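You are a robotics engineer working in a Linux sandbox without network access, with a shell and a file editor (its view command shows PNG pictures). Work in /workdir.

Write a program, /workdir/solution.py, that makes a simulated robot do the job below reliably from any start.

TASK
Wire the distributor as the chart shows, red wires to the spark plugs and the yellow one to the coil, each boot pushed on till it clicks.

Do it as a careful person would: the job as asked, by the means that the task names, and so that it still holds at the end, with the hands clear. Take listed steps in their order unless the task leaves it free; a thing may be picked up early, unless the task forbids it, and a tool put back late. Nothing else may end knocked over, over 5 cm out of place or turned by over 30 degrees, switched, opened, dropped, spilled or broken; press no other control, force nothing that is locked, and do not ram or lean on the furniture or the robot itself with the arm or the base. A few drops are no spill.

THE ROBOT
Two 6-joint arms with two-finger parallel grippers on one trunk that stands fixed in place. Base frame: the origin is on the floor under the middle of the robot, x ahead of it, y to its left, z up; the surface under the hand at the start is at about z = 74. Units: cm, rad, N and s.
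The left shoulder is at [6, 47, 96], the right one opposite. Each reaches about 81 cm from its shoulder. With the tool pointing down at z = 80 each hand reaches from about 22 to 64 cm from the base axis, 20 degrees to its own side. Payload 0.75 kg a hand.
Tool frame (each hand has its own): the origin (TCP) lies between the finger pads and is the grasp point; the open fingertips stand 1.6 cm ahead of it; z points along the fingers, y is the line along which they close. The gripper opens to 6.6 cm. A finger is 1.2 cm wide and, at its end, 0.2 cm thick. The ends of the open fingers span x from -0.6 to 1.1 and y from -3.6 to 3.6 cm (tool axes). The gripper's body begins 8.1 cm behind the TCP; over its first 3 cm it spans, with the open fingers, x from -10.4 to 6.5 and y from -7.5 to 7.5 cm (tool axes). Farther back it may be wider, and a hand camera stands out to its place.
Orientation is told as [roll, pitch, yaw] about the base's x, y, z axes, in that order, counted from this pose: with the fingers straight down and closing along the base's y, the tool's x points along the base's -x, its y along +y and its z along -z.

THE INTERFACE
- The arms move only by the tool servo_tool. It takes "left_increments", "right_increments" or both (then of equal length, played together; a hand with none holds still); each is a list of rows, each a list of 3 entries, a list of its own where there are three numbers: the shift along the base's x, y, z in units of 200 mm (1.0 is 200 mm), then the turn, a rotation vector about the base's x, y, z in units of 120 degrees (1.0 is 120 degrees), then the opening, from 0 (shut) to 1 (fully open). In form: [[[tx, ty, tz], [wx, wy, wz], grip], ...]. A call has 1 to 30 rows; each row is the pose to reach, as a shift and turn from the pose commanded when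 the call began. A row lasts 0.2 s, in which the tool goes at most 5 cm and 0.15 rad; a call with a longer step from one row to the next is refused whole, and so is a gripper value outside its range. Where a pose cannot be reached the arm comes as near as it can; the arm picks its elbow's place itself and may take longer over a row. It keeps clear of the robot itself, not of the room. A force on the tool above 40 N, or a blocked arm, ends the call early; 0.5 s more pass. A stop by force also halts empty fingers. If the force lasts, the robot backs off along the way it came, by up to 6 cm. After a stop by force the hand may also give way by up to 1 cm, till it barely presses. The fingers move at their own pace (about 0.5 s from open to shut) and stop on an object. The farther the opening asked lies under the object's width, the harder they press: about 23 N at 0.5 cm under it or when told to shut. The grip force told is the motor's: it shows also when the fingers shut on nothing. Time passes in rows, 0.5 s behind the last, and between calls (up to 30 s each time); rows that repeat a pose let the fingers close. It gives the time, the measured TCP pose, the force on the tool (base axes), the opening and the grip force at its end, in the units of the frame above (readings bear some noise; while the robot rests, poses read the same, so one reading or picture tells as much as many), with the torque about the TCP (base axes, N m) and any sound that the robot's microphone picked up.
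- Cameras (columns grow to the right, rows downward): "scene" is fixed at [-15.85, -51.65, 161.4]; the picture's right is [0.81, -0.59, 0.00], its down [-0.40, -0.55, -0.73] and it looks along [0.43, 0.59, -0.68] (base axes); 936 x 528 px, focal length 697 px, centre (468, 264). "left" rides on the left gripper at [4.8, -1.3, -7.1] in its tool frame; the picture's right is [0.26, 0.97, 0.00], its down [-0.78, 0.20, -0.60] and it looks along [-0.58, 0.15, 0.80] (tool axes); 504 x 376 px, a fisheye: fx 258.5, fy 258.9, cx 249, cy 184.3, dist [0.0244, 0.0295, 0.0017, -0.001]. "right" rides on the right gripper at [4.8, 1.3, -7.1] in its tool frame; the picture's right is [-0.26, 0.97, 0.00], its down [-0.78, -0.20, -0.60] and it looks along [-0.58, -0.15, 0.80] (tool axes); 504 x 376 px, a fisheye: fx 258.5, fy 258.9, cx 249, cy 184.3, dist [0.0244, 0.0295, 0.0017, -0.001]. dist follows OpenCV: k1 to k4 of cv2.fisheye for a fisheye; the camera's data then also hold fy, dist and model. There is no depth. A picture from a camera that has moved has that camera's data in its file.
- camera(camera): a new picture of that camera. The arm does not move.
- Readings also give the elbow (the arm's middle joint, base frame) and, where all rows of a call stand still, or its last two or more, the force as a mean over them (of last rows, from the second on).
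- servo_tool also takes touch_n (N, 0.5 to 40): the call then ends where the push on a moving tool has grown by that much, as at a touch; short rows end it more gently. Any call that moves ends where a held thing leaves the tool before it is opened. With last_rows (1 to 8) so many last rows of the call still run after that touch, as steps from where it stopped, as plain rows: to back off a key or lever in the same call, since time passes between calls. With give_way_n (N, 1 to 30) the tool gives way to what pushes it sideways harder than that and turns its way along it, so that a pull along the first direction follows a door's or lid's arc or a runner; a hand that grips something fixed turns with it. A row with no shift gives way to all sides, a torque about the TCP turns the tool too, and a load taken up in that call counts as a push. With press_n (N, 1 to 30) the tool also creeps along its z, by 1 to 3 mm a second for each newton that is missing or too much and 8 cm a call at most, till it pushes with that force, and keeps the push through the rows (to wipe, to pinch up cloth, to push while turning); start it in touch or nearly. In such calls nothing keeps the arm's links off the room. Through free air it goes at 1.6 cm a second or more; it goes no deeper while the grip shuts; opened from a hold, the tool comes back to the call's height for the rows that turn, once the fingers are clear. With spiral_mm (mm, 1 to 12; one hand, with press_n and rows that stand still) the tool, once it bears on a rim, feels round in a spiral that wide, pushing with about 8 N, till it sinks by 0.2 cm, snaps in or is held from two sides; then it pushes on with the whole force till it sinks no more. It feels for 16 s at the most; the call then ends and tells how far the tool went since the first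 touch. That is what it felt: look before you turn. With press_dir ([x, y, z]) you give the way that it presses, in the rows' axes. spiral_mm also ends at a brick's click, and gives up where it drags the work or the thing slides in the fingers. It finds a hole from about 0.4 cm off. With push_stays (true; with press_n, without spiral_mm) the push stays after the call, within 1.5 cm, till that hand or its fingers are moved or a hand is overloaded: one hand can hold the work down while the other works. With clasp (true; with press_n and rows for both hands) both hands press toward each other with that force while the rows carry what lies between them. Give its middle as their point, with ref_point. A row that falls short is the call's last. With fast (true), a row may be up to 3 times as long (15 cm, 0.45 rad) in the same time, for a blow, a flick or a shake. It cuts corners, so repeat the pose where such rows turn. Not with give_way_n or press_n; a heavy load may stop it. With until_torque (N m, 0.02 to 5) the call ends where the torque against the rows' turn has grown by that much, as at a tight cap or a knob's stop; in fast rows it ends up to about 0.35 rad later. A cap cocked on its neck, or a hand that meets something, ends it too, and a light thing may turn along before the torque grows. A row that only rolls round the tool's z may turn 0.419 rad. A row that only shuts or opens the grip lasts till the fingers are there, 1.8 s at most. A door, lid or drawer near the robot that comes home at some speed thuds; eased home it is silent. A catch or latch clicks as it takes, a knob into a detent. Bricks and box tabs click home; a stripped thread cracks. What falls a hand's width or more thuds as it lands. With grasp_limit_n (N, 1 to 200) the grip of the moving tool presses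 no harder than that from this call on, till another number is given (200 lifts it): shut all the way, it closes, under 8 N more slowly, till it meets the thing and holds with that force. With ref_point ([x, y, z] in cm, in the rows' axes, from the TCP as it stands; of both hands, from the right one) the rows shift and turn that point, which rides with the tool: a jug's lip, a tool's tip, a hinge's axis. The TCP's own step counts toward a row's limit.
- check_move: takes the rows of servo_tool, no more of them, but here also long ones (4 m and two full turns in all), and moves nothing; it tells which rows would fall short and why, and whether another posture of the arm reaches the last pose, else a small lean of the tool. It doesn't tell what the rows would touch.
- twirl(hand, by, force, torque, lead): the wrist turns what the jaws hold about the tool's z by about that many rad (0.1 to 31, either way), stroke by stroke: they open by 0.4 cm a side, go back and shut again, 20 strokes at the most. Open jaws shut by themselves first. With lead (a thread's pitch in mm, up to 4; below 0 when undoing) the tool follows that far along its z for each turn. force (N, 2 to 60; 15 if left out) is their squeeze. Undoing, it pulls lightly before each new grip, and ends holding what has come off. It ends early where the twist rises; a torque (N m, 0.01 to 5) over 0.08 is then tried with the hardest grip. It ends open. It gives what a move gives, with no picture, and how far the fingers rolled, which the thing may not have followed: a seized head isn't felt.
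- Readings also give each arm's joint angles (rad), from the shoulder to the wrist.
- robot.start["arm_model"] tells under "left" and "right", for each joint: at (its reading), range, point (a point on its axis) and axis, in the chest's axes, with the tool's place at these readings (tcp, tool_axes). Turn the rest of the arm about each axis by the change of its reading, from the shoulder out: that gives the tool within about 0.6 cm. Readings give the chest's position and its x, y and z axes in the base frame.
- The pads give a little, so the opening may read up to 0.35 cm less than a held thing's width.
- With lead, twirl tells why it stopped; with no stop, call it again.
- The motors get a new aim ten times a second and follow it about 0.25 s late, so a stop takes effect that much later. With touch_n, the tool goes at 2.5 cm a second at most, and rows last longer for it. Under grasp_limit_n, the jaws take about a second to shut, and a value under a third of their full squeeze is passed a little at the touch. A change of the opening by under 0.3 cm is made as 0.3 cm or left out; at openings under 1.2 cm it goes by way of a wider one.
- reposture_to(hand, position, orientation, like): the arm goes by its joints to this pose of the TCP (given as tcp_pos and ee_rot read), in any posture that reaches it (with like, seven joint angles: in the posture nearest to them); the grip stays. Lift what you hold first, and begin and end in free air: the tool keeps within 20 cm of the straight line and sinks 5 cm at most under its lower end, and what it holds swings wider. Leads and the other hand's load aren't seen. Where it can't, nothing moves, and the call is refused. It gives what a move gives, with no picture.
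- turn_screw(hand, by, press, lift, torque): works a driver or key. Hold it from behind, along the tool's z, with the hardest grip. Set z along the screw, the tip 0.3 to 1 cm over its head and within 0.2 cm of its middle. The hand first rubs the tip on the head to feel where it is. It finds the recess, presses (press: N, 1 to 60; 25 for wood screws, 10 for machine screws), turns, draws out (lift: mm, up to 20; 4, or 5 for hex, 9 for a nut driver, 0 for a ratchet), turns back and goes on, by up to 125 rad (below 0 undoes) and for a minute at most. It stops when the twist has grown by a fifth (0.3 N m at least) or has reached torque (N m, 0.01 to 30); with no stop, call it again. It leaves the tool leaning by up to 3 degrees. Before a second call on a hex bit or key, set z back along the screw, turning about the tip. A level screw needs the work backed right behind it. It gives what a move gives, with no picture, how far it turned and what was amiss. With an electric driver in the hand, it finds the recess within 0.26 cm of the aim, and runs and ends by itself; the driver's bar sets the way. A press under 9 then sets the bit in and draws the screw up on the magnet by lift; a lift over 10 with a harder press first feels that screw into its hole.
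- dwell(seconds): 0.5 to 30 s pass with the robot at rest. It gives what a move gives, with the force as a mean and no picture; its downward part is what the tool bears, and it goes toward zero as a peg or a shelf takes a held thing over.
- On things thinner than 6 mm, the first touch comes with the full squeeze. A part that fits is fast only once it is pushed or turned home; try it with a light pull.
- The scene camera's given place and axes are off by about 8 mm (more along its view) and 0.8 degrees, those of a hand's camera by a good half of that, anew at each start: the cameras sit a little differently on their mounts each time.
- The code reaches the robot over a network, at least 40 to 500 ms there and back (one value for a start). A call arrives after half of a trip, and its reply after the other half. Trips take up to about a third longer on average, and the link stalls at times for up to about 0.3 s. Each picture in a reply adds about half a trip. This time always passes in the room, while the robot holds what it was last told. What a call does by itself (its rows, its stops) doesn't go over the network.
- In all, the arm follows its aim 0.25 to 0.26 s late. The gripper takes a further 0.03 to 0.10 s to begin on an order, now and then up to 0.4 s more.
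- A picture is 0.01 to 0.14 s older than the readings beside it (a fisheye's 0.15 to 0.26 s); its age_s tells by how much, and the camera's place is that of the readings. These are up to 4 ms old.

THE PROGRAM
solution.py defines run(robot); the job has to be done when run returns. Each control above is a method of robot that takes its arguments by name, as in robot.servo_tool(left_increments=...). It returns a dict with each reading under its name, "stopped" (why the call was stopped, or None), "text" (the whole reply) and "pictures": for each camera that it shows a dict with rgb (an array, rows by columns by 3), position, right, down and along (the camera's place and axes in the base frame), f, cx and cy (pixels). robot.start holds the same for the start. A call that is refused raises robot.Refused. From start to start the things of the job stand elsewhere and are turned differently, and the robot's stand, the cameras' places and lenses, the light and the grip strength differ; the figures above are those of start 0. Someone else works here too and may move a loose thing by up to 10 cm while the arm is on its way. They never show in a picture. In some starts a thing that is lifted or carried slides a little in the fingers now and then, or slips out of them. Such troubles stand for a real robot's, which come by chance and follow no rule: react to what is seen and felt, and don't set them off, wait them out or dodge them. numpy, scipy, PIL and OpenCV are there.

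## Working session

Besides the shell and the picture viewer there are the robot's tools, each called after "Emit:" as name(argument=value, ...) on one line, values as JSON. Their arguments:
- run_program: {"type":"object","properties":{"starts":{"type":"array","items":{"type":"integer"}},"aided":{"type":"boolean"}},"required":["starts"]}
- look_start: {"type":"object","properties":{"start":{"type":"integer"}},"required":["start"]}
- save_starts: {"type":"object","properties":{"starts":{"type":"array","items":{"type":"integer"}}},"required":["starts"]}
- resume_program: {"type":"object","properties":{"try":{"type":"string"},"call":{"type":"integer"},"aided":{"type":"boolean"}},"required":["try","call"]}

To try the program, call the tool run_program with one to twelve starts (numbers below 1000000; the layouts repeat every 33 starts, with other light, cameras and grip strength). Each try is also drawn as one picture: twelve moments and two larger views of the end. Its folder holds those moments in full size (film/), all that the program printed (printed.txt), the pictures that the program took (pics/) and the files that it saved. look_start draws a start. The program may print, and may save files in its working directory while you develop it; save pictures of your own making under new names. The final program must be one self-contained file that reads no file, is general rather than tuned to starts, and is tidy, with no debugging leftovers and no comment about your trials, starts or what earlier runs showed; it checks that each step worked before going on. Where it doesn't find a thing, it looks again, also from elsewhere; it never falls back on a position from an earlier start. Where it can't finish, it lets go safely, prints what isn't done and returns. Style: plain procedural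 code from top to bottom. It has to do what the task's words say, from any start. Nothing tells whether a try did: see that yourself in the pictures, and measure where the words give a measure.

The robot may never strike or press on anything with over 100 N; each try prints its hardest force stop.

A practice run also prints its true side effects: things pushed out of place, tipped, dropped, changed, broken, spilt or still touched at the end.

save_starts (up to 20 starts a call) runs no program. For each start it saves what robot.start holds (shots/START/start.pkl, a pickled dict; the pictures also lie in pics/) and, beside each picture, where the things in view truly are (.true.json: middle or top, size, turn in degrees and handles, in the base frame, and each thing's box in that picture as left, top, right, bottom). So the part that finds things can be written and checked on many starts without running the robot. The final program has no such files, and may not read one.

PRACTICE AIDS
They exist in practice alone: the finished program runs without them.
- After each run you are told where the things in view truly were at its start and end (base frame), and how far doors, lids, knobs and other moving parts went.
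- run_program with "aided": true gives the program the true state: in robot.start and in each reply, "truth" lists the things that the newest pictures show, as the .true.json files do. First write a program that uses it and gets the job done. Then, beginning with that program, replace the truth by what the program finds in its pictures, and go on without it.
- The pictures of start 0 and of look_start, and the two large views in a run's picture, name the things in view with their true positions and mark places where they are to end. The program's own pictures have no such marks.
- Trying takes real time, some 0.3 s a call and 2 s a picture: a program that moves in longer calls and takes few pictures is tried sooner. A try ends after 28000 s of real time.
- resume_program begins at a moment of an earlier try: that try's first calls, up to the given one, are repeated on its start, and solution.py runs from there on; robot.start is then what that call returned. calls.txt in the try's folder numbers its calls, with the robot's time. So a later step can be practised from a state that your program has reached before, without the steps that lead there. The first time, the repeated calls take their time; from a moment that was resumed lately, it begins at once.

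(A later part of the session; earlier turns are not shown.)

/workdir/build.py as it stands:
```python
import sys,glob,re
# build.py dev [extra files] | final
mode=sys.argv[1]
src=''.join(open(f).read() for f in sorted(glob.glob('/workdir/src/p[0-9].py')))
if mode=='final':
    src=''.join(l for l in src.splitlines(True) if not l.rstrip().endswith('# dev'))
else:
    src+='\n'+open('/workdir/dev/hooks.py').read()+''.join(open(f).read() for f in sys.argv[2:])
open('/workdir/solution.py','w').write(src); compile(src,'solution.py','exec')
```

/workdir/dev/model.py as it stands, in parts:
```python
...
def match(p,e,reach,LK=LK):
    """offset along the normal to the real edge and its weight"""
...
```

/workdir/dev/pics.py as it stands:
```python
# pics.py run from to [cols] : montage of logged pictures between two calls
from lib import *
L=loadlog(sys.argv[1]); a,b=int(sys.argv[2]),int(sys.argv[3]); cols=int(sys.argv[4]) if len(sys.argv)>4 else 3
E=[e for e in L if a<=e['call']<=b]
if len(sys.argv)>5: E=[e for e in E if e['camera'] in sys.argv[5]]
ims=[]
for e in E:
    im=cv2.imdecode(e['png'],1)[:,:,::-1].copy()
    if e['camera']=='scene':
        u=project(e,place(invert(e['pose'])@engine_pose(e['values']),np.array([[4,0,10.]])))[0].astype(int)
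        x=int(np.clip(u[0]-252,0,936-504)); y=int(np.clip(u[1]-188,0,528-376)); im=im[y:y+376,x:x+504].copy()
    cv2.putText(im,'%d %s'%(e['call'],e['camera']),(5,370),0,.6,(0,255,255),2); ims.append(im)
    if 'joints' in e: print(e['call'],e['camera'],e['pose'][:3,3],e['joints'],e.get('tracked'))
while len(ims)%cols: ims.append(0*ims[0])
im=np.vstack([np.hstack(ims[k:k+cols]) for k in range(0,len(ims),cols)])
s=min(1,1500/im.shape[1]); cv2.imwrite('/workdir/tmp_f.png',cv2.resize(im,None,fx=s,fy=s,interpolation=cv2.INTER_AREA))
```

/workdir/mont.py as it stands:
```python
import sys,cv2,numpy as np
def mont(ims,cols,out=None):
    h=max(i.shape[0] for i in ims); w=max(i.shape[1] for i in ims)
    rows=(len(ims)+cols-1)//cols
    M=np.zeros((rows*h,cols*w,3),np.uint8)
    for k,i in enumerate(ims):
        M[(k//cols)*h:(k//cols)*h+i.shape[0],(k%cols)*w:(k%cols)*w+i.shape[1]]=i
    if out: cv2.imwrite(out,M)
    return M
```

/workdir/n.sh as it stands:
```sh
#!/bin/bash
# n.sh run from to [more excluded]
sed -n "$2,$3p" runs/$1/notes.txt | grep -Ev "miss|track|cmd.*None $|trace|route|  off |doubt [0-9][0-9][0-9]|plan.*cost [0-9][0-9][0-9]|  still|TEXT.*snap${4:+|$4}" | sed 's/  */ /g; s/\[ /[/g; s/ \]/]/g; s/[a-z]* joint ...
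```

```bash
cd /workdir && W=165 ./n.sh 033_start307 200 700 'again|grip costs|push' | head -n 75
```

```text
 over [0.09 -0.01 2.53] lean [-0. -0.01]
 held mouth [1.13 0.02 1.3] axis [-0.74 -0.01 -0.67] fit 1.00 w 1.66 world [47.24 6.41 86.62 0. 0. 1.] TRUE [47.6, 5.9, 86.6] y-50 t1
 over [-0.05 -0.12 1.13] lean [0. 0.]
 cmd right 1 t 248.6 F [10.0, 8.6, 14.1] w 1.66 None snap
 held mouth [1.12 0.03 1.3] axis [-0.74 -0.01 -0.68] fit 0.97 w 1.66 world [47.34 6.58 85.53 0.01 -0.01 1.] TRUE [47.7, 6.0, 85.5] y-50 t0
=== result plug 3 True 
=== step ['tower 4', 'plug 4'] call 96
 option [60.37 -14.19 74.32 -0.99 0.13 0.01] doubt 2.5 fit 0.99  TRUE [60.3, -15.0, 74.9] y-99 t90
 plan right [60.37 -14.19 74.32 -0.99 0.13 0.01] cost 46.1 slant 63 depth 1.0 skew 27 roll 70 gap 0.42
 plan right [60.37 -14.19 74.32 -0.99 0.13 0.01] cost 13.5 slant 63 depth 1.0 skew 27 roll 70 gap 0.42
 plan right [60.37 -14.19 74.32 -0.99 0.13 0.01] cost 26.8 slant 55 depth 1.0 skew 27 roll 70 gap 0.39
 option [30.69 -10.21 75.16 0.97 -0.16 0.18] doubt 2.1 fit 0.98  TRUE [30.8, -10.6, 74.9] y-99 t90
 plan left [30.69 -10.21 75.16 0.97 -0.16 0.18] cost 68.6 slant 100 depth 1.0 skew 14 roll 300 gap -0.07
 plan right [30.69 -10.21 75.16 0.97 -0.16 0.18] cost 18.0 slant 47 depth 1.0 skew -27 roll 290 gap 0.39
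 plan right [30.69 -10.21 75.16 0.97 -0.16 0.18] cost 23.9 slant 47 depth 1.0 skew -27 roll 290 gap 0.39
 plan right [30.69 -10.21 75.16 0.97 -0.16 0.18] cost 28.1 slant 100 depth 1.0 skew 27 roll 290 gap 0.40
 plan right [60.37 -14.19 74.32 -0.99 0.13 0.01] cost 13.5 slant 63 depth 1.0 skew 27 roll 70 gap 0.42
 plan right [60.13 -14.28 74.77 -0.99 0.13 0.03] cost 13.3 slant 63 depth 1.0 skew 27 roll 70 gap 0.43
 held mouth [1.53 0.04 1.56] axis [-0.88 -0.03 -0.47] fit 1.00 w 1.62 world [60.43 -14.53 74.94 -0.95 -0.3 0.04] TRUE [60.6, -15.2, 75.0] y-73 t89
 seat plug 4 spin 160 cost 7.4
 upright 0.0 -30.0 16.0 0.55 cost -4.9 snag 0.0
 held mouth [1.53 0.03 1.55] axis [-0.88 -0.02 -0.47] fit 0.75 w 1.60 world [47.27 -1.42 89.52 -0.01 0.01 1.] TRUE [47.6, -2.0, 89.5] y164 t2
 over [-0.08 0.04 4.02] lean [-0.01 0.01]
 held mouth [1.53 0.02 1.54] axis [-0.88 -0.01 -0.47] fit 0.71 w 1.60 world [47.5 -1.5 88.11 -0.01 -0. 1.] TRUE [47.8, -2.1, 88.1] y164 t1
 over [0.14 -0.02 2.61] lean [-0.01 -0.]
 held mouth [1.54 0.03 1.53] axis [-0.88 -0.01 -0.47] fit 0.84 w 1.60 world [47.35 -1.56 86.55 0. 0. 1.] TRUE [47.6, -2.1, 86.5] y164 t1
 over [-0.03 -0.09 1.05] lean [0. 0.]
 cmd right 1 t 312.3 F [6.8, 3.8, 16.2] w 1.6 None snap
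 held mouth [1.54 0. 1.54] axis [-0.88 -0.01 -0.47] fit 1.00 w 1.60 world [47.43 -1.43 85.51 0. -0.01 1.] TRUE [47.7, -2.0, 85.5] y162 t1
=== result plug 4 True 
=== step ['tower 4'] call 128
 option [25.48 6.6 77.9 0.38 -0.17 0.91] doubt 3.3 fit 0.97  TRUE [25.6, 6.4, 78.3] y-20 t26
 plan left [25.48 6.6 77.9 0.38 -0.17 0.91] cost 10.0 slant 40 depth 0.7 roll 290 gap 0.37
 plan right [25.48 6.6 77.9 0.38 -0.17 0.91] cost 83.4 slant 40 depth 0.3 roll 280 gap -0.27
 option [25.15 6.61 78.46 0.34 -0.21 0.92] doubt 1.8 fit 0.98  TRUE [25.6, 6.4, 78.3] y-20 t26
 plan left [25.15 6.61 78.46 0.34 -0.21 0.92] cost 37.8 slant 40 depth 0.3 roll 280 gap 0.18
 plan left [25.48 6.6 77.9 0.38 -0.17 0.91] cost 10.1 slant 40 depth 0.7 roll 290 gap 0.37
 plan left [25.22 6.66 78.29 0.4 -0.17 0.9] cost 12.7 slant 40 depth 0.3 roll 290 gap 0.32
 held mouth [1.01 -0. 1.26] axis [-0.65 -0.01 -0.76] fit 1.00 w 1.58 world [25.17 6.6 78.41 0.4 -0.19 0.9] TRUE [25.6, 6.4, 78.3] y-21 t27
 seat tower 4 spin 330 cost 1.9
 held mouth [1.01 -0. 1.26] axis [-0.65 -0.01 -0.76] fit 0.92 w 1.58 world [38.62 7.74 91.27 -0. 0. 1.] TRUE [39.1, 7.3, 91.2] y-25 t0
 over [-0.07 -0.1 4.37] lean [-0. 0.]
 held mouth [1. 0.01 1.26] axis [-0.65 -0.01 -0.76] fit 1.00 w 1.58 world [38.66 7.86 89.45 -0. -0. 1.] TRUE [39.1, 7.4, 89.4] y-25 t0
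 over [-0.03 0.01 2.55] lean [-0. -0.]
 held mouth [1.01 0. 1.26] axis [-0.65 -0.01 -0.76] fit 1.00 w 1.58 world [38.71 7.79 88.16 -0. -0. 1.] TRUE [39.1, 7.4, 88.1] y-26 t0
 over [0.02 -0.06 1.27] lean [-0. -0.]
 held mouth [1.02 -0.01 1.25] axis [-0.65 -0. -0.76] fit 0.92 w 1.58 world [38.63 7.8 87.13 -0.01 -0.01 1.] TRUE [39.1, 7.4, 87.1] y-26 t1
 stuck [-0.03 -0.04 0.23] bias [-0.02 -0.03 0.]
 seat tower 4 spin 330 cost 1.7
 held mouth [1.01 -0. 1.26] axis [-0.65 -0.01 -0.76] fit 0.92 w 1.56 world [38.62 7.78 90.87 -0. 0. 1.] TRUE [39.1, 7.4, 90.8] y-26 t0
 over [-0.06 -0.04 3.97] lean [-0. 0.]
 held mouth [1.01 -0. 1.26] axis [-0.65 -0. -0.76] fit 0.98 w 1.56 world [38.79 7.74 89.55 -0. 0. 1.] TRUE [39.2, 7.3, 89.5] y-26 t0
 over [0.12 -0.09 2.66] lean [-0. 0.]
 held mouth [1.01 -0. 1.26] axis [-0.65 -0. -0.76] fit 1.00 w 1.56 world [38.67 7.85 88.14 -0. -0. 1.] TRUE [39.1, 7.4, 88.1] y-25 t0
 over [0.01 0.02 1.25] lean [-0. 0.]
 held mouth [1.01 -0.01 1.26] axis [-0.65 0. -0.76] fit 0.80 w 1.56 world [38.66 7.81 87.13 -0.01 -0.01 1.] TRUE [39.1, 7.4, 87.1] y-27 t1
 stuck [0.01 0. 0.23] bias [-0.01 -0.03 0.]
 seat tower 4 spin 330 cost 1.6
 held mouth [1.01 0. 1.26] axis [-0.65 -0. -0.76] fit 0.98 w 1.56 world [38.67 7.9 90.91 -0. -0. 1.] TRUE [39.1, 7.5, 90.9] y-26 t0
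 over [-0. 0.08 4.02] lean [-0. -0.]
 held mouth [1. 0. 1.27] axis [-0.65 -0. -0.76] fit 0.98 w 1.56 world [38.62 8. 89.28 0. -0. 1.] TRUE [39.0, 7.6, 89.2] y-26 t0
 over [-0.06 0.18 2.39] lean [0. -0.]
 held mouth [1. 0. 1.27] axis [-0.65 0. -0.76] fit 1.00 w 1.56 world [38.72 7.84 88.18 -0.01 0. 1.] TRUE [39.1, 7.4, 88.1] y-26 t0
 over [0.05 0.01 1.29] lean [-0.01 0.]
 held mouth [1.01 -0.01 1.27] axis [-0.65 0. -0.76] fit 0.88 w 1.56 world [38.64 7.8 87.13 -0.02 -0.01 1.] TRUE [39.1, 7.4, 87.1] y-26 t1
 stuck [-0. -0. 0.23] bias [-0.02 -0.03 0.]
=== result tower 4 False 
=== step ['tower 4'] call 207
 option [30.09 7.04 73.12 0.07 -0.01 1.] doubt 18.1 fit 0.95  TRUE [29.3, 5.4, 76.7] y-15 t4
 option [28.29 6.93 77.83 -0.11 0.17 0.98] doubt 14.5 fit 0.87  TRUE [29.3, 5.4, 76.7] y-15 t4
 plan left [28.29 6.93 77.83 -0.11 0.17 0.98] cost 86.3 slant 40 depth 1.0 roll 40 gap -0.51
 plan right [28.29 6.93 77.83 -0.11 0.17 0.98] cost 87.1 slant 40 depth 1.0 roll 40 gap -0.51
 option [28.48 4.36 77.87 0.01 -0.24 0.97] doubt 7.4 fit 0.97  TRUE [29.3, 5.4, 76.7] y-15 t4
 option [30.24 4.89 71.99 0.15 -0.17 0.97] doubt 21.7 fit 0.91  TRUE [29.3, 5.4, 76.7] y-15 t4
=== check 0 {'plug 3': 1.0, 'tower 3': 1.0, 'plug 4': 1.0}
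```

```bash
cd /workdir && W=200 ./n.sh 033_start307 370 470 'again|held|over' | head -n 50; grep -n "miss" runs/033_start307/notes.txt | awk -F: '$1>370 && $1<400' | cut -c1-200
```

```text
 push [-0.02 -0.01 -0.2] [-4.2, 4.2, 8.8] TRUE [39.1, 7.4, 87.5] y-26 t0
 push [-0.01 0. -0.3] [-8.2, 11.1, 11.6] TRUE [39.1, 7.4, 87.4] y-26 t0
 push [-0.02 -0.02 -0.37] [1.0, -10.2, 16.7] TRUE [39.1, 7.4, 87.3] y-26 t0
 push [-0.03 -0.02 -0.4] [-2.4, -0.6, 16.0] TRUE [39.1, 7.4, 87.3] y-26 t0
 push [-0.04 -0. -0.63] [2.0, -10.0, 20.2] TRUE [39.1, 7.4, 87.1] y-26 t1
 push [-0.04 -0. -0.64] [-0.5, -4.8, 21.4] TRUE [39.1, 7.4, 87.1] y-26 t1
 push [-0.04 -0. -0.64] [-2.4, 1.6, 24.5] TRUE [39.1, 7.4, 87.1] y-26 t1
 push [-0.04 -0. -0.65] [-5.2, 6.1, 26.9] TRUE [39.1, 7.4, 87.1] y-26 t1
 push [-0.03 -0.01 -0.66] [-0.5, -9.3, 32.0] TRUE [39.1, 7.4, 87.1] y-26 t1
 stuck [-0.03 -0.04 0.23] bias [-0.02 -0.03 0.]
 seat tower 4 spin 330 cost 1.7
 push [0. -0. -0.17] [-3.7, 2.7, 10.8] TRUE [39.1, 7.4, 87.5] y-25 t0
 push [0.01 -0.02 -0.23] [-1.0, -3.2, 14.9] TRUE [39.1, 7.4, 87.4] y-25 t0
 push [0. 0. -0.33] [1.2, -8.2, 16.5] TRUE [39.1, 7.4, 87.3] y-26 t0
 push [0.01 -0.01 -0.59] [3.0, -15.5, 20.2] TRUE [39.1, 7.4, 87.1] y-26 t0
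 push [-0. 0. -0.6] [-1.0, -6.6, 21.5] TRUE [39.1, 7.4, 87.1] y-26 t0
 push [-0. -0. -0.61] [-3.2, 4.3, 22.5] TRUE [39.1, 7.4, 87.1] y-26 t0
 push [-0. -0.01 -0.61] [-1.7, -2.9, 25.3] TRUE [39.1, 7.4, 87.1] y-26 t1
 push [-0. -0. -0.62] [-5.8, 8.7, 25.4] TRUE [39.1, 7.4, 87.1] y-26 t1
 push [-0. -0. -0.63] [-3.9, 1.4, 29.7] TRUE [39.1, 7.4, 87.1] y-26 t1
 push [-0. -0.01 -0.64] [-1.1, -4.9, 34.1] TRUE [39.1, 7.4, 87.1] y-26 t1
 stuck [0.01 0. 0.23] bias [-0.01 -0.03 0.]
 seat tower 4 spin 330 cost 1.6
372:   miss [-0.06  0.01  0.04] mrad [-2. -1.  2.  3.  2. -5.] moved [  2.  20.  29.   3. -40. -25.] at [-1.12  0.73  1.19  0.65  1.42 -1.95]
378:   miss [ 0.03 -0.06  0.06] mrad [-1.  1. -4.  2.  2.  4.] moved [  1.  19.  13.   1. -26. -18.] at [-1.12  0.75  1.2   0.66  1.4  -1.98]
384:   miss [ 0.01 -0.01  0.43] mrad [  0. -11.   4.   0.  -2.   1.] moved [  1.  12.   8.  -0. -14. -14.] at [-1.12  0.76  1.21  0.66  1.39 -1.99]
```

```bash
cd /workdir && sed -n 140,175p runs/033_start307/calls.txt | cut -c1-100; python dev/pics.py 033_start307 150 165 3 left >/dev/null
```

```text
140 359.5 s camera
141 361.9 s servo_tool
142 362.3 s camera
143 364.4 s servo_tool
144 364.7 s camera
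145 369.3 s servo_tool
146 369.6 s camera
147 372.0 s servo_tool
148 372.3 s camera
149 374.5 s servo_tool
150 374.8 s camera
151 377.0 s servo_tool
152 378.0 s servo_tool
153 379.1 s servo_tool
154 380.1 s servo_tool
155 381.2 s servo_tool
156 382.2 s servo_tool
157 383.3 s servo_tool
158 384.3 s servo_tool
159 385.3 s servo_tool
160 386.3 s servo_tool
161 387.9 s servo_tool
162 388.3 s camera
163 390.7 s servo_tool
164 392.4 s servo_tool
165 392.7 s camera
166 394.8 s servo_tool
167 395.1 s camera
168 397.2 s servo_tool
169 397.5 s camera
170 399.9 s servo_tool
171 401.0 s servo_tool
172 402.0 s servo_tool
173 403.2 s servo_tool
174 404.2 s servo_tool
175 405.2 s servo_tool
```

View /workdir/tmp_f.png

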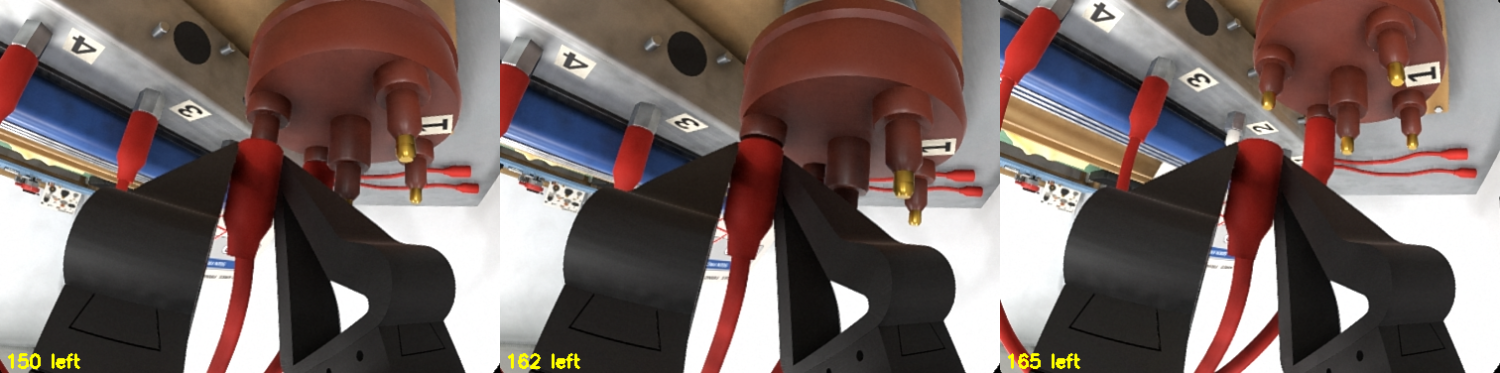

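```bash
cd /workdir && cat > dev/protr.py <<'E'
import glob,re,numpy as np
rows=[]
for d in sorted(glob.glob('/workdir/runs/0[23][0-9]_start*')):
    try: L=open(d+'/notes.txt').read().splitlines()
    except: continue
    held=None; post=None; inpush=False; snap=False; F=0
    for l in L:
        m=re.match(r'\s+held mouth \[(.*?)\] axis \[(.*?)\] fit (\S+) w (\S+)',l)
        if m and not inpush: held=(np.array(m[1].split(),float),np.array(m[2].split(),float),float(m[4]))
        m=re.match(r'\s+seat (.*) spin',l)
        if m: post=m[1]
        if l.startswith('   push'):
            inpush=True; F=float(re.search(r'\[[^]]*,[^]]*, ([-\d.]+)\]',l)[1])
        if inpush and (l.startswith('  stuck') or l.startswith('=== result')):
            st=l.startswith('  stuck'); h=np.array(re.search(r'\[(.*?)\]',l)[1].split(),float) if st else None
            mo,ax,w=held
            c=np.array([0.8,0,1.6])-mo; pr=-(c@ax); lat=np.linalg.norm(c+pr*ax)
            rows.append((pr,lat,st,None if h is None else h.round(2).tolist(),post,w,F,d.split('/')[-1])); inpush=False
rows.sort(key=lambda r:-r[0])
pr=np.array([r[0] for r in rows]); st=np.array([r[2] for r in rows])
for a,b in zip([-3,-1,-0.7,-0.5,-0.3,-0.15,0,0.1,0.2],[-1,-0.7,-0.5,-0.3,-0.15,0,0.1,0.2,3]):
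    k=(pr>=a)&(pr<b); print(a,b,k.sum(),st[k].sum())
for r in rows[:45]: print('%.2f %.2f'%r[:2],*r[2:])
E
python dev/protr.py
```

```text
-3 -1 31 2
-1 -0.7 112 5
-0.7 -0.5 374 7
-0.5 -0.3 166 5
-0.3 -0.15 115 1
-0.15 0 218 3
0 0.1 70 4
0.1 0.2 15 7
0.2 3 12 10
0.49 0.43 True [0.0, -0.0, 0.53] plug 3 1.58 32.4 026_start122
0.49 0.41 True [0.05, 0.02, 0.53] plug 3 1.58 32.9 026_start122
0.45 0.45 True [-0.07, -0.05, 0.49] centre tower 1.57 33.0 025_start19
0.44 0.49 True [-0.15, -0.1, 0.53] centre tower 1.57 35.9 025_start19
0.44 0.44 True [-0.01, -0.01, 0.45] centre tower 1.57 32.1 025_start19
0.36 1.10 True [0.09, 0.2, 1.11] coil 1.45 35.1 029_start131
0.35 1.23 True [0.01, 0.1, 1.02] coil 1.56 31.9 029_start131
0.25 0.32 False None tower 3 1.65 23.7 023_start16
0.24 0.63 True [-0.01, 0.02, 0.25] coil 1.57 32.5 023_start4
0.23 0.65 False None coil 1.65 18.8 033_start300
0.22 0.62 True [0.0, -0.04, 0.26] coil 1.57 31.7 023_start4
0.22 0.62 True [0.02, 0.01, 0.24] coil 1.57 33.9 023_start4
0.18 0.66 True [-0.06, -0.19, 0.63] coil 1.68 30.6 029_start131
0.18 0.52 False None plug 4 1.69 17.4 023_start8
0.17 0.46 True [0.13, 0.0, 0.49] plug 3 1.65 34.3 026_start122
0.15 1.01 False None coil 1.56 29.7 026_start27
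0.15 0.69 False None plug 4 1.65 19.0 023_start16
0.15 0.43 True [-0.05, 0.56, 2.56] centre tower 1.64 2.4 026_start27
0.14 0.40 True [-0.07, 0.39, 2.12] centre tower 1.64 2.0 026_start27
0.12 0.38 True [-0.03, -0.04, 0.23] tower 4 1.58 32.0 033_start307
0.12 0.38 True [0.01, 0.0, 0.23] tower 4 1.56 34.1 033_start307
0.12 0.37 True [-0.0, -0.0, 0.23] tower 4 1.56 33.4 033_start307
0.12 0.27 False None coil 1.59 17.8 026_start128
0.11 0.40 False None coil 1.6 14.2 026_start100
0.11 0.49 False None coil 1.57 14.2 023_start12
0.11 0.36 False None plug 3 1.66 14.2 020_start18
0.10 0.34 False None plug 4 1.66 18.4 026_start100
0.10 0.17 False None tower 4 1.6 32.1 025_start22
0.10 0.55 False None plug 2 1.68 16.5 026_start101
0.10 0.59 False None plug 4 1.55 15.7 023_start13
0.10 0.53 False None centre tower 1.66 15.6 025_start19
0.09 0.48 False None centre tower 1.67 16.4 030_start177
0.09 0.45 False None tower 4 1.59 16.9 026_start27
0.08 0.18 False None plug 1 1.66 17.1 029_start27
0.08 0.53 False None plug 3 1.68 16.2 031_start197
0.08 0.52 False None coil 1.6 16.3 025_start28
0.08 0.60 False None plug 1 1.69 16.3 020_start2
0.08 0.46 False None plug 3 1.66 11.6 030_start169
0.07 0.21 False None plug 3 1.67 16.0 020_start5
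0.07 0.73 False None coil 1.64 15.2 026_start27
0.07 0.48 False None plug 2 1.62 16.6 032_start207
0.07 0.52 False None plug 3 1.56 18.6 026_start131
0.07 0.44 False None plug 3 1.58 18.9 025_start21
0.06 0.93 False None plug 4 1.66 18.3 022_start3
0.06 0.40 False None plug 3 1.68 18.5 033_start305
```

```bash
cd /workdir && cat dev/pics.py | head -n 40; python dev/pics.py 033_start300 155 260 4 scene >/dev/null; W=200 ./n.sh 033_start300 445 500 | head -n 30;  grep -n "route" runs/033_start300/notes.txt | awk -F: '$1>425 && $1<500'
```

```text
# pics.py run from to [cols] : montage of logged pictures between two calls
from lib import *
L=loadlog(sys.argv[1]); a,b=int(sys.argv[2]),int(sys.argv[3]); cols=int(sys.argv[4]) if len(sys.argv)>4 else 3
E=[e for e in L if a<=e['call']<=b]
if len(sys.argv)>5: E=[e for e in E if e['camera'] in sys.argv[5]]
ims=[]
for e in E:
    im=cv2.imdecode(e['png'],1)[:,:,::-1].copy()
    if e['camera']=='scene':
        u=project(e,place(invert(e['pose'])@engine_pose(e['values']),np.array([[4,0,10.]])))[0].astype(int)
        x=int(np.clip(u[0]-252,0,936-504)); y=int(np.clip(u[1]-188,0,528-376)); im=im[y:y+376,x:x+504].copy()
    cv2.putText(im,'%d %s'%(e['call'],e['camera']),(5,370),0,.6,(0,255,255),2); ims.append(im)
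    if 'joints' in e: print(e['call'],e['camera'],e['pose'][:3,3],e['joints'],e.get('tracked'))
while len(ims)%cols: ims.append(0*ims[0])
im=np.vstack([np.hstack(ims[k:k+cols]) for k in range(0,len(ims),cols)])
s=min(1,1500/im.shape[1]); cv2.imwrite('/workdir/tmp_f.png',cv2.resize(im,None,fx=s,fy=s,interpolation=cv2.INTER_AREA))
 held mouth [1.26 -0.05 2.2] axis [-0.56 0.02 -0.83] fit 0.94 w 1.62 world [31.98 1.87 93.1 -0.46 -0.14 0.88] TRUE [31.3, 2.2, 93.1] y95 t24
 over [1.29 0.02 5.51] lean [-0.46 -0.14]
 seat coil spin 90 cost 7.3
 held mouth [1.24 -0.04 2.21] axis [-0.56 0.01 -0.83] fit 0.93 w 1.62 world [32.09 2.06 92.34 -0.01 -0. 1.] TRUE [31.4, 2.4, 92.4] y93 t4
 over [0.45 -0.08 4.49] lean [-0.01 -0.]
 held mouth [1.24 -0.03 2.21] axis [-0.56 0.01 -0.83] fit 0.93 w 1.62 world [31.91 2.02 90.52 -0. -0.01 1.] TRUE [31.3, 2.4, 90.5] y93 t4
 over [0.25 -0.12 2.67] lean [-0. -0.01]
 held mouth [1.25 -0.03 2.21] axis [-0.56 0.01 -0.83] fit 0.95 w 1.62 world [31.71 2.05 90.49 -0. 0. 1.] TRUE [31.0, 2.4, 90.5] y93 t4
 over [0.05 -0.11 2.64] lean [-0. 0.]
 held mouth [1.26 -0.04 2.22] axis [-0.56 0.01 -0.83] fit 0.86 w 1.62 world [31.64 2.08 89.12 -0. 0. 1.] TRUE [31.0, 2.4, 89.2] y93 t4
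 over [-0.01 -0.09 1.27] lean [-0. 0.]
 push [0.01 0.01 -0.09] [-1.4, -3.0, 8.1] TRUE [31.1, 2.5, 88.5] y93 t4
 push [-0.01 -0.01 -0.2] [1.3, 5.7, 12.0] TRUE [31.1, 2.5, 88.4] y93 t4
 push [-0.01 -0.02 -0.23] [2.2, 7.3, 15.3] TRUE [31.1, 2.5, 88.4] y93 t4
 push [-0.02 -0.02 -0.29] [0.9, 2.3, 15.9] TRUE [31.1, 2.5, 88.3] y93 t4
 cmd right 1 t 378.1 F [0.4, 2.6, 16.0] w 1.62 None snap
 push [-0.05 -0.01 -0.68] [0.4, 2.6, 16.0] TRUE [31.1, 2.5, 87.9] y93 t4
 held mouth [1.25 -0.02 2.2] axis [-0.56 0. -0.83] fit 0.95 w 1.62 world [31.72 2.15 87.88 -0.01 -0.01 1.] TRUE [31.1, 2.5, 87.9] y93 t3
=== result coil True 
=== step ['centre tower'] call 194
436:  route [5 0 1 6] cost 87 cable lack 0.0
441:  route [0 4 1 0] cost 36 cable lack 0.0
451:  route [0 0 0 0] cost 1 cable lack 0.0
499:  route [5 0 1 0] cost 90 cable lack 0.8
```

View /workdir/tmp_f.png

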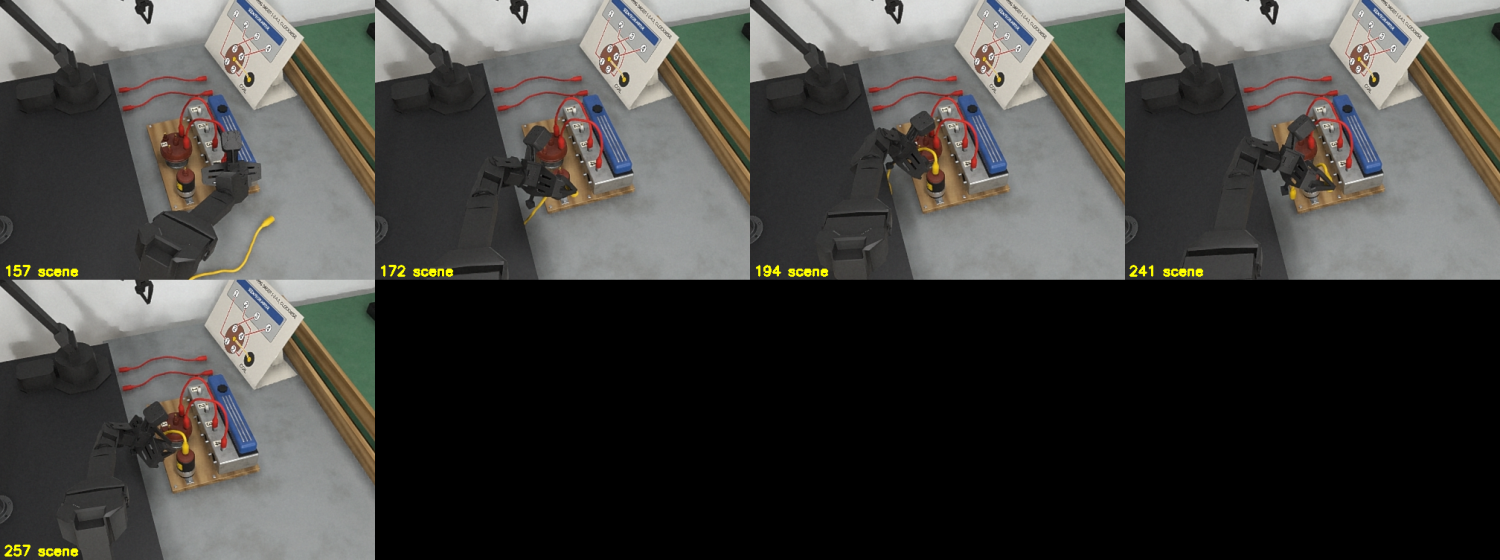

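```bash
cd /workdir && python dev/pics.py 033_start300 167 215 4 right,left | cut -c1-120; sed -n 430,446p runs/033_start300/notes.txt | cut -c1-190; sed -n 166,180p runs/033_start300/calls.txt | cut -c1-60 | tr '\n' ';'
```

```text
168 right [ 52.41 -14.92  83.9 ] [ 0.7   0.76  1.54 -0.46  0.44 -2.44] False
174 right [23.32  0.61 92.49] [ 1.38  0.49  1.68 -1.39  0.92  1.98] True
177 right [24.13  1.08 95.92] [ 1.26  0.5   1.41 -0.58  0.95  1.23] True
179 right [23.98  1.   94.14] [ 1.26  0.52  1.44 -0.6   0.91  1.26] True
181 right [23.78  1.02 94.11] [ 1.26  0.52  1.44 -0.6   0.91  1.25] True
183 right [23.71  1.08 92.77] [ 1.26  0.54  1.45 -0.61  0.89  1.29] True
191 right [23.78  1.04 91.42] [ 1.26  0.56  1.47 -0.65  0.85  1.31] True
197 left [ 32.16  42.3  106.05] [-0.14 -0.26  2.06 -0.33  1.37  1.46] True
199 left [ 38.23  35.93 100.03] [-0.23  0.14  1.84 -0.47  1.66  2.29] True
201 left [ 52.67  31.63 108.33] [-0.34  0.51  0.97 -0.17  1.78  1.75] True
203 left [ -1.66  15.83 108.83] [-1.76 -0.14  1.85  0.23  1.46 -1.47] True
205 left [ 47.48  30.63 103.14] [-0.31  0.29  1.49 -0.42  1.16  1.06] True
208 right [ -1.57 -12.8  108.6 ] [ 1.73 -0.05  1.75 -0.18  1.41  1.31] True
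210 right [ 50.44 -25.17 106.47] [ 0.44  0.55  0.95  0.32  1.48 -1.05] True
212 right [ 25.64 -38.05 106.56] [ 0.39 -0.43  2.17  0.34  1.23 -1.15] True
215 left [ 20.19  15.19 111.15] [-1.    0.03  1.61 -0.06  1.62 -1.05] True
  cmd right 2 t 342.1 F [-5.0, -3.2, 3.6] w 1.68 None 
  still None
  held mouth [1.56 0.01 1.54] axis [-0.88 -0.02 -0.48] fit 1.00 w 1.68 world [ 51.24 -14.28  74.97  -0.94  -0.34   0.02] TRUE [50.8, -13.7, 75.0] y-70 t90
  grip costs [8.67 8.7 ]
  seat coil spin 90 cost 8.7
  upright 0.0 -30.0 16.0 0.55 cost -4.9 snag 0.0
  route [5 0 1 6] cost 87 cable lack 0.0
  cmd right 30 t 349.0 F [7.4, 12.7, -1.3] w 1.68 None 
  cmd right 22 t 354.0 F [-12.2, -4.4, -21.9] w 1.74 None 
   miss [-1.49  0.72 -2.48] mrad [ 27.  39.   7.  54.  -9. -32.] moved [ 625. -764.  403. -578.  743. 3537.] at [ 1.32 -0.    1.95 -1.04  1.18  1.1 ]
track scene blur 0.6 [258] [453] chi2 0.0
  route [0 4 1 0] cost 36 cable lack 0.0
  cmd right 17 t 360.4 F [-1.2, 4.4, 4.3] w 1.62 None 
   miss [ 0.54 -0.26  1.26] mrad [ -5. -15.  -5. -11.  25.  22.] moved [  30.  469. -266. -393. -283.  899.] at [ 1.38  0.51  1.69 -1.38  0.89  1.96]
track right blur 3.2 [272] [568] chi2 0.3
  still None
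  held mouth [ 1.26 -0.05  2.2 ] axis [-0.56  0.02 -0.83] fit 0.94 w 1.62 world [31.98  1.87 93.1  -0.46 -0.14  0.88] TRUE [31.3, 2.2, 93.1] y95 t24
166 340.4 s camera;167 342.1 s servo_tool;168 342.2 s camera;169 349.0 s servo_tool;170 354.0 s servo_tool;171 356.1 s dwell;172 356.2 s camera;173 360.4 s servo_tool;174 360.5 s camera;175 365.7 s servo_tool;176 367.0 s servo_tool;177 367.1 s camera;178 369.1 s servo_tool;179 369.2 s camera;180 370.5 s servo_tool;
```

View /workdir/tmp_f.png

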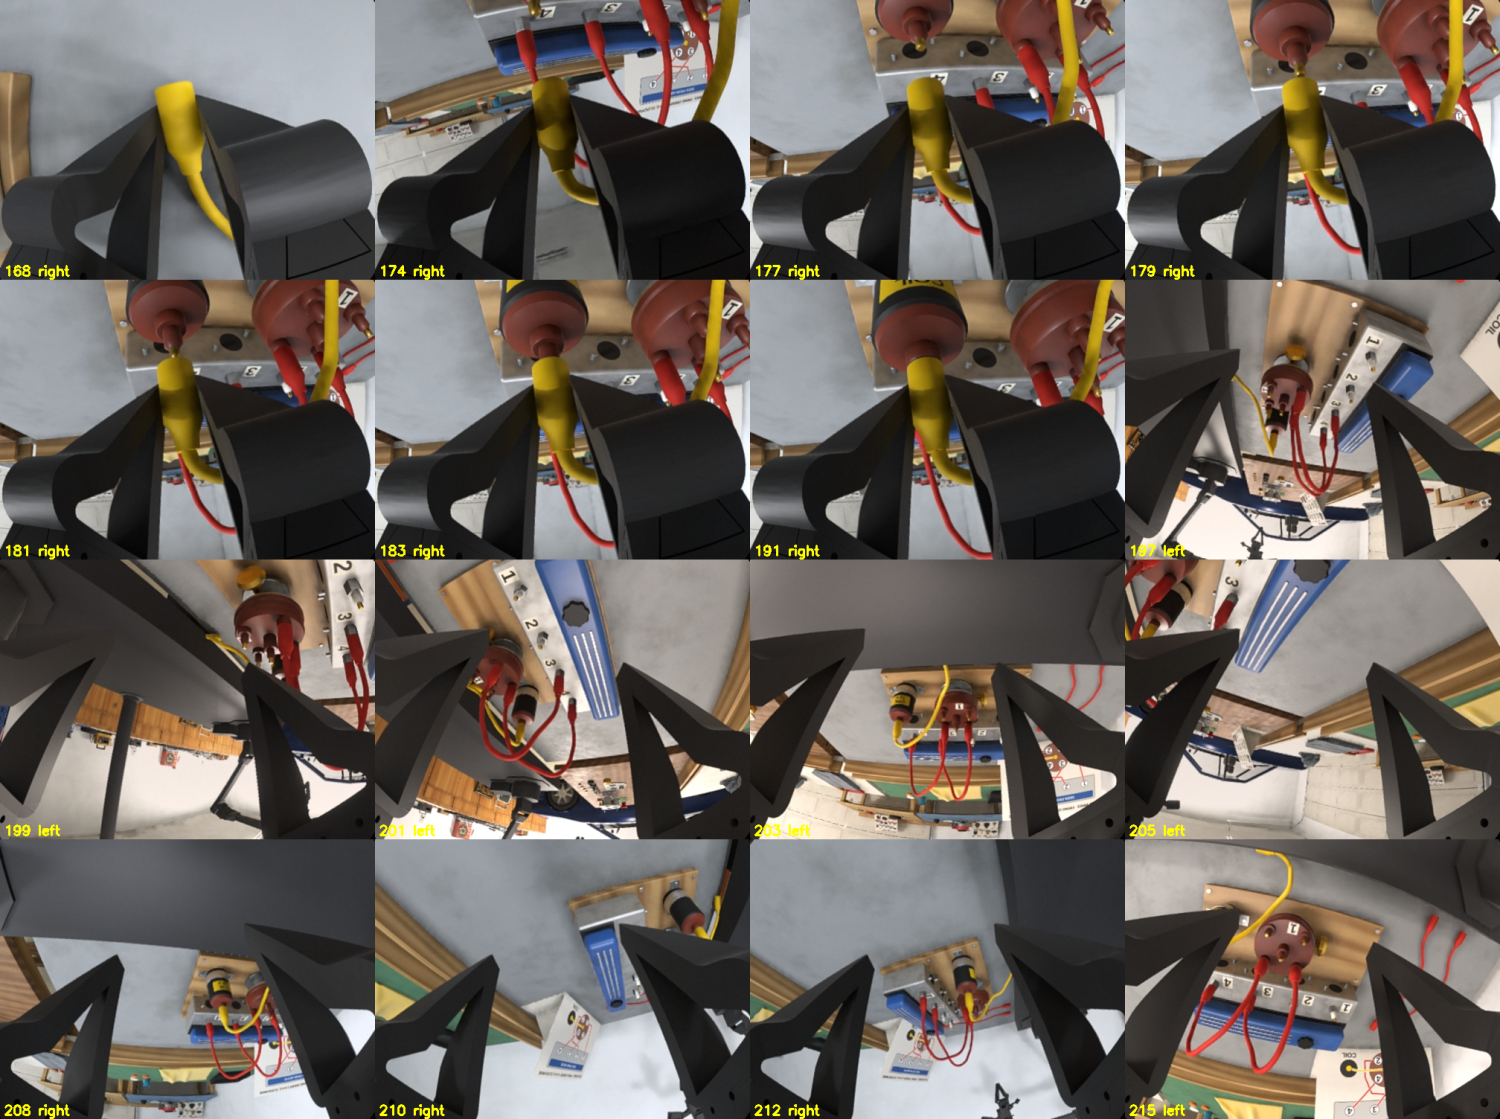

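```bash
cd /workdir && cat > dev/lifts.py <<'E'
import glob,re,numpy as np
rows=[]
for d in sorted(glob.glob('/workdir/runs/0[23][0-9]_start*')):
    if int(d.split('/')[-1][:3])<25 or '032_' in d: continue
    try: L=open(d+'/notes.txt').read().splitlines()
    except: continue
    for i,l in enumerate(L):
        if l.startswith('  upright'):
            j=i
            while j>0 and 'held mouth' not in L[j]: j-=1
            m=re.match(r'\s+held mouth \[(.*?)\] axis \[(.*?)\] fit (\S+) w (\S+) world \[(.*?)\]',L[j])
            if not m: continue
            ax0=np.array(m[2].split(),float); w=np.array(m[5].split(),float)
            if w[2]>77: continue
            post=re.search(r'seat (.*) spin (\d+)',L[i-1])
            route=L[i+1].split('cost')[0].strip(); F=[]; miss=None; ax1=None; lost=False
            for k in L[i+2:i+22]:
                f=re.search(r'cmd .* F \[(.*?)\]',k)
                if f and miss is None: F.append(float(f[1].split(',')[2]))
                if 'miss' in k and miss is None: miss=np.array(re.search(r'\[(.*?)\]',k)[1].split(),float)
                m=re.match(r'\s+held mouth \[(.*?)\] axis \[(.*?)\]',k)
                if m: ax1=np.array(m[2].split(),float); break
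                if 'result' in k: lost='lost' in k; break
            piv=np.degrees(np.linalg.norm(ax1-ax0)) if ax1 is not None else -1
            far=w[:2]+29*w[3:5]
            rows.append((min(F) if F else 0,np.linalg.norm(miss) if miss is not None else -1,piv,lost,w[:2].round(),far.round(),post[1],post[2],route,l[9:30],d.split('/')[-1]))
print(len(rows),'lifts; far x<27:',sum(r[5][0]<27 for r in rows),' far x<23:',sum(r[5][0]<23 for r in rows))
for r in sorted(rows,key=lambda r:r[5][0]):
    if r[0]<-12 or r[1]>1.0 or r[2]>8 or r[3] or r[5][0]<23.5: print('F %.0f miss %.1f piv %.0f'%r[:3],*r[3:])
E
python dev/lifts.py | cut -c1-150
```

```text
381 lifts; far x<27: 17  far x<23: 5
F -13 miss 0.7 piv -1 True [ 36. -20.] [15. -0.] coil 90 route [11  0  1  6]  0.0 -30.0 16.0 0.55  030_start168
F -9 miss 0.6 piv -1 True [49. 48.] [20. 43.] plug 1 190 route [18  0  1  0]  0.0 30.0 16.0 0.55 c 029_start104
F -8 miss 0.1 piv 1 False [50. 42.] [21. 39.] tower 4 300 route [18  4  1]  0.0 30.0 16.0 0.55 c 026_start104
F -9 miss 0.3 piv 0 False [49. 48.] [22. 39.] plug 2 180 route [18  0  1]  0.0 30.0 16.0 0.55 c 026_start104
F -5 miss 0.1 piv 1 False [49. 48.] [22. 40.] plug 1 160 route [18  0  1  0]  0.0 30.0 16.0 0.55 c 033_start302
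F -3 miss 0.0 piv 1 False [52. 30.] [23. 30.] tower 3 260 route [11  0  1  0]  0.0 30.0 16.0 0.55 c 029_start160
F -9 miss 0.0 piv 1 False [ 52. -15.] [ 23. -19.] coil 90 route [11  0  1  6]  0.0 -30.0 16.0 0.55  030_start172
F -6 miss 0.1 piv 1 False [ 52. -15.] [ 23. -18.] coil 90 route [18  4  1  0]  0.0 -30.0 16.0 0.55  033_start304
F -8 miss 0.6 piv -1 True [ 51. -14.] [ 24. -25.] coil 90 route [5 0 1 6]  0.0 -30.0 16.0 0.55  030_start168
F -22 miss 3.0 piv 27 False [ 51. -14.] [ 24. -24.] coil 90 route [5 0 1 6]  0.0 -30.0 16.0 0.55  033_start300
F -4 miss 1.1 piv -1 True [ 56. -25.] [ 28. -18.] coil 100 route [18 10  1]  0.0 -30.0 16.0 0.55  026_start101
F -2 miss 1.2 piv -1 True [ 58. -30.] [ 29. -33.] coil 100 route [18 10  1]  0.0 -30.0 16.0 0.55  025_start21
F 4 miss 0.2 piv 21 False [ 64. -34.] [ 35. -33.] centre tower 270 route [18 18  1]  0.0 -30.0 16.0 0.55  026_start128
F -0 miss 0.0 piv 21 False [ 64. -14.] [ 36. -21.] plug 4 160 route [0 0 1]  0.0 -30.0 16.0 0.55  026_start116
F -4 miss 1.4 piv -1 True [64. 43.] [37. 53.] plug 1 200 route [5 0 1 6]  0.0 30.0 16.0 0.55 c 033_start305
F -9 miss 0.2 piv -1 True [20. 40.] [49. 42.] tower 2 80 route [0 0 1 0]  0.0 30.0 16.0 0.55 c 029_start104
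F -7 miss 0.8 piv -1 True [ 21. -12.] [ 50. -18.] tower 4 310 route [0 0 0 0]  0.0 -30.0 16.0 0.55  029_start104
F 5 miss 0.1 piv 23 False [24. 49.] [53. 45.] tower 2 80 route [0 0 1]  0.0 30.0 16.0 0.55 c 025_start51
F -3 miss 0.3 piv -1 True [25. 35.] [54. 35.] tower 3 260 route [18  4  1]  -5.0 30.0 12.0 0.55  026_start116
F -10 miss 0.4 piv -1 True [26. 27.] [54. 31.] tower 2 90 route [0 0 0 0]  0.0 30.0 16.0 0.55 c 030_start167
F -7 miss 0.4 piv -1 True [26. 27.] [55. 30.] tower 2 90 route [0 0 0]  0.0 30.0 16.0 0.55 c 026_start101
F -8 miss 0.3 piv -1 True [27. 29.] [56. 31.] tower 2 90 route [0 0 1]  0.0 30.0 16.0 0.55 c 026_start101
F -7 miss 0.8 piv -1 True [ 33. -14.] [61. -7.] tower 4 300 route [0 0 1 0]  0.0 -30.0 16.0 0.55  033_start297
F -8 miss 0.7 piv -1 True [ 34. -14.] [62. -6.] tower 4 310 route [0 0 1 0]  -5.0 -30.0 16.0 0.55 033_start297
```

```bash
cd /workdir && cat dev/lib.py; ls dev; cat rs.sh; cat resume.json | head -c 400
```

```text
import sys,os,glob,pickle,json,time,types
import numpy as np
np.set_printoptions(precision=2,suppress=True,linewidth=190)
sys.path.insert(0,'/workdir')
from mont import mont
QUIET=[False]
def note(*a):
    if not QUIET[0]: print(*a)
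def record(*a): pass
for f in sorted(glob.glob('/workdir/src/p[0-9].py')): exec(compile(open(f).read(),f,'exec'))
def loadlog(run): return pickle.load(open(glob.glob(f'/workdir/runs/{run}*/log.pkl')[0],'rb'))
def runs(run): return sorted(glob.glob(f'/workdir/runs/{run}*/log.pkl'),key=lambda f:int(f.split('start')[-1].split('/')[0].split('_')[0]))
def load(f): return pickle.load(open(f,'rb'))
def V(e): return view_of(jobof(e),e['camera'],e|{'rgb':cv2.imdecode(e['png'],1)})
def jobof(e):
    job={'values':e['values'].copy(),'doubt':e['doubt'].astype(float),'seated':e['seated'],'failed':[],'shunned':[],'lost':[]}
    for h in HANDS: job[h]={'shoulder':e['shoulder'][h],'mount':e['mount'][h],'width':e['width'][h],'joints':e.get('joints'),'seen at':e.get('joints')}
    return job
def startof(s): return pickle.load(open(f'/workdir/shots/{s}/start.pkl','rb'))
def fake(s): return new_job(types.SimpleNamespace(start=startof(s)))
def dots(view,uv,s=2,col=(0,255,0),crop=None,g=.8,im=None):
    if im is None: im=np.uint8(255*(cv2.resize(view['rgb'][:,:,::-1],None,fx=s,fy=s,interpolation=cv2.INTER_CUBIC)/255.)**g)
    for u in uv:
        if np.abs(u).max()<5000: cv2.circle(im,(int(((u[0]+.5)*s-.5)*16),int(((u[1]+.5)*s-.5)*16)),14,col,-1,cv2.LINE_AA,4)
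    return im[max(0,crop[1])*s:crop[3]*s,max(0,crop[0])*s:crop[2]*s] if crop else im
def trueboots(truth):
    T=truth['things'] if isinstance(truth,dict) else truth
    return [t for t in T if 'boot' in t['name']]
def true_near(p): return ''
CALLS=[0]
def truth_frame(L):
    """engine-frame pose in the true base frame, from the seated boots"""
    P={}
    for e in L:
        if not e['truth']: continue
        TB=[t for t in trueboots(e['truth']) if t['tilt']<8]
        for p in e['seated']:
            m=middle_of(post_pose(e,p))
            for t in TB:
                if length(np.array(t['centre'])-m)<2: P.setdefault(p,[]).append(t['centre'])
    a=np.array([POSTS[p] for p in P])+[0,0,2.1]; b=np.array([np.median(P[p],0) for p in P])
    if len(a)<2: return engine_pose(L[-1]['values'])
    da,db=a-a.mean(0),b-b.mean(0); th=np.arctan2((da[:,0]*db[:,1]-da[:,1]*db[:,0]).sum(),(da[:,:2]*db[:,:2]).sum())
    return pose(about(2,th),b.mean(0)-about(2,th)@a.mean(0))
def trues(e,F,colour=''):
    M=engine_pose(e['values'])@invert(F)
    return [(M@[*t['centre'],1])[:3] for t in trueboots(e['truth']) if colour in t['name']]
ba.pkl
ba.py
base.py
cal0.pkl
camlib.py
chartcheck.py
chartcheck2.py
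crop.py
d.py
e1.py
e2.py
e3.py
e4.py
e5.py
e6.py
e7.py
e8.py
f1.py
f2.py
fitdims.py
hooks.py
hue.py
kin.py
lay.pkl
lib.py
lifts.py
model.py
ov.py
ovb.py
par.json
pics.py
plot.py
protr.py
resume.py
rt0.pkl
t1.py
t10.py
t11.py
t12.py
t13.py
t14.py
t15.py
t16.py
t17.py
t2.py
t20.py
t21.py
t21b.py
t22.py
t23.py
t24.py
t25.py
t26.py
t27.py
t28.py
t29.py
t3.py
t30.py
t31.py
t32.py
t33.py
t34.py
t35.py
t36.py
t37.py
t38.py
t39.py
t4.py
t40.py
t41.py
t42.py
t43.py
t44.py
t45.py
t46.py
t5.py
t50.py
t51.py
t6.py
t7.py
t8.py
t9.py
v0.pkl
views.pkl
x18.py
x21.py
x_drop.py
x_fric.py
x_mount.py
x_probe.py
#!/bin/bash
# rs.sh run call code [extra files]
python -c "import json,sys; json.dump([sys.argv[1],int(sys.argv[2]),sys.argv[3]],open('/workdir/resume.json','w'))" "$1" "$2" "$3"
shift 3; python build.py dev dev/resume.py "$@"
["023_start18", 92, "[fit_end(job,next_steps(job,WIRES[1])) for k in range(3)]"]
```

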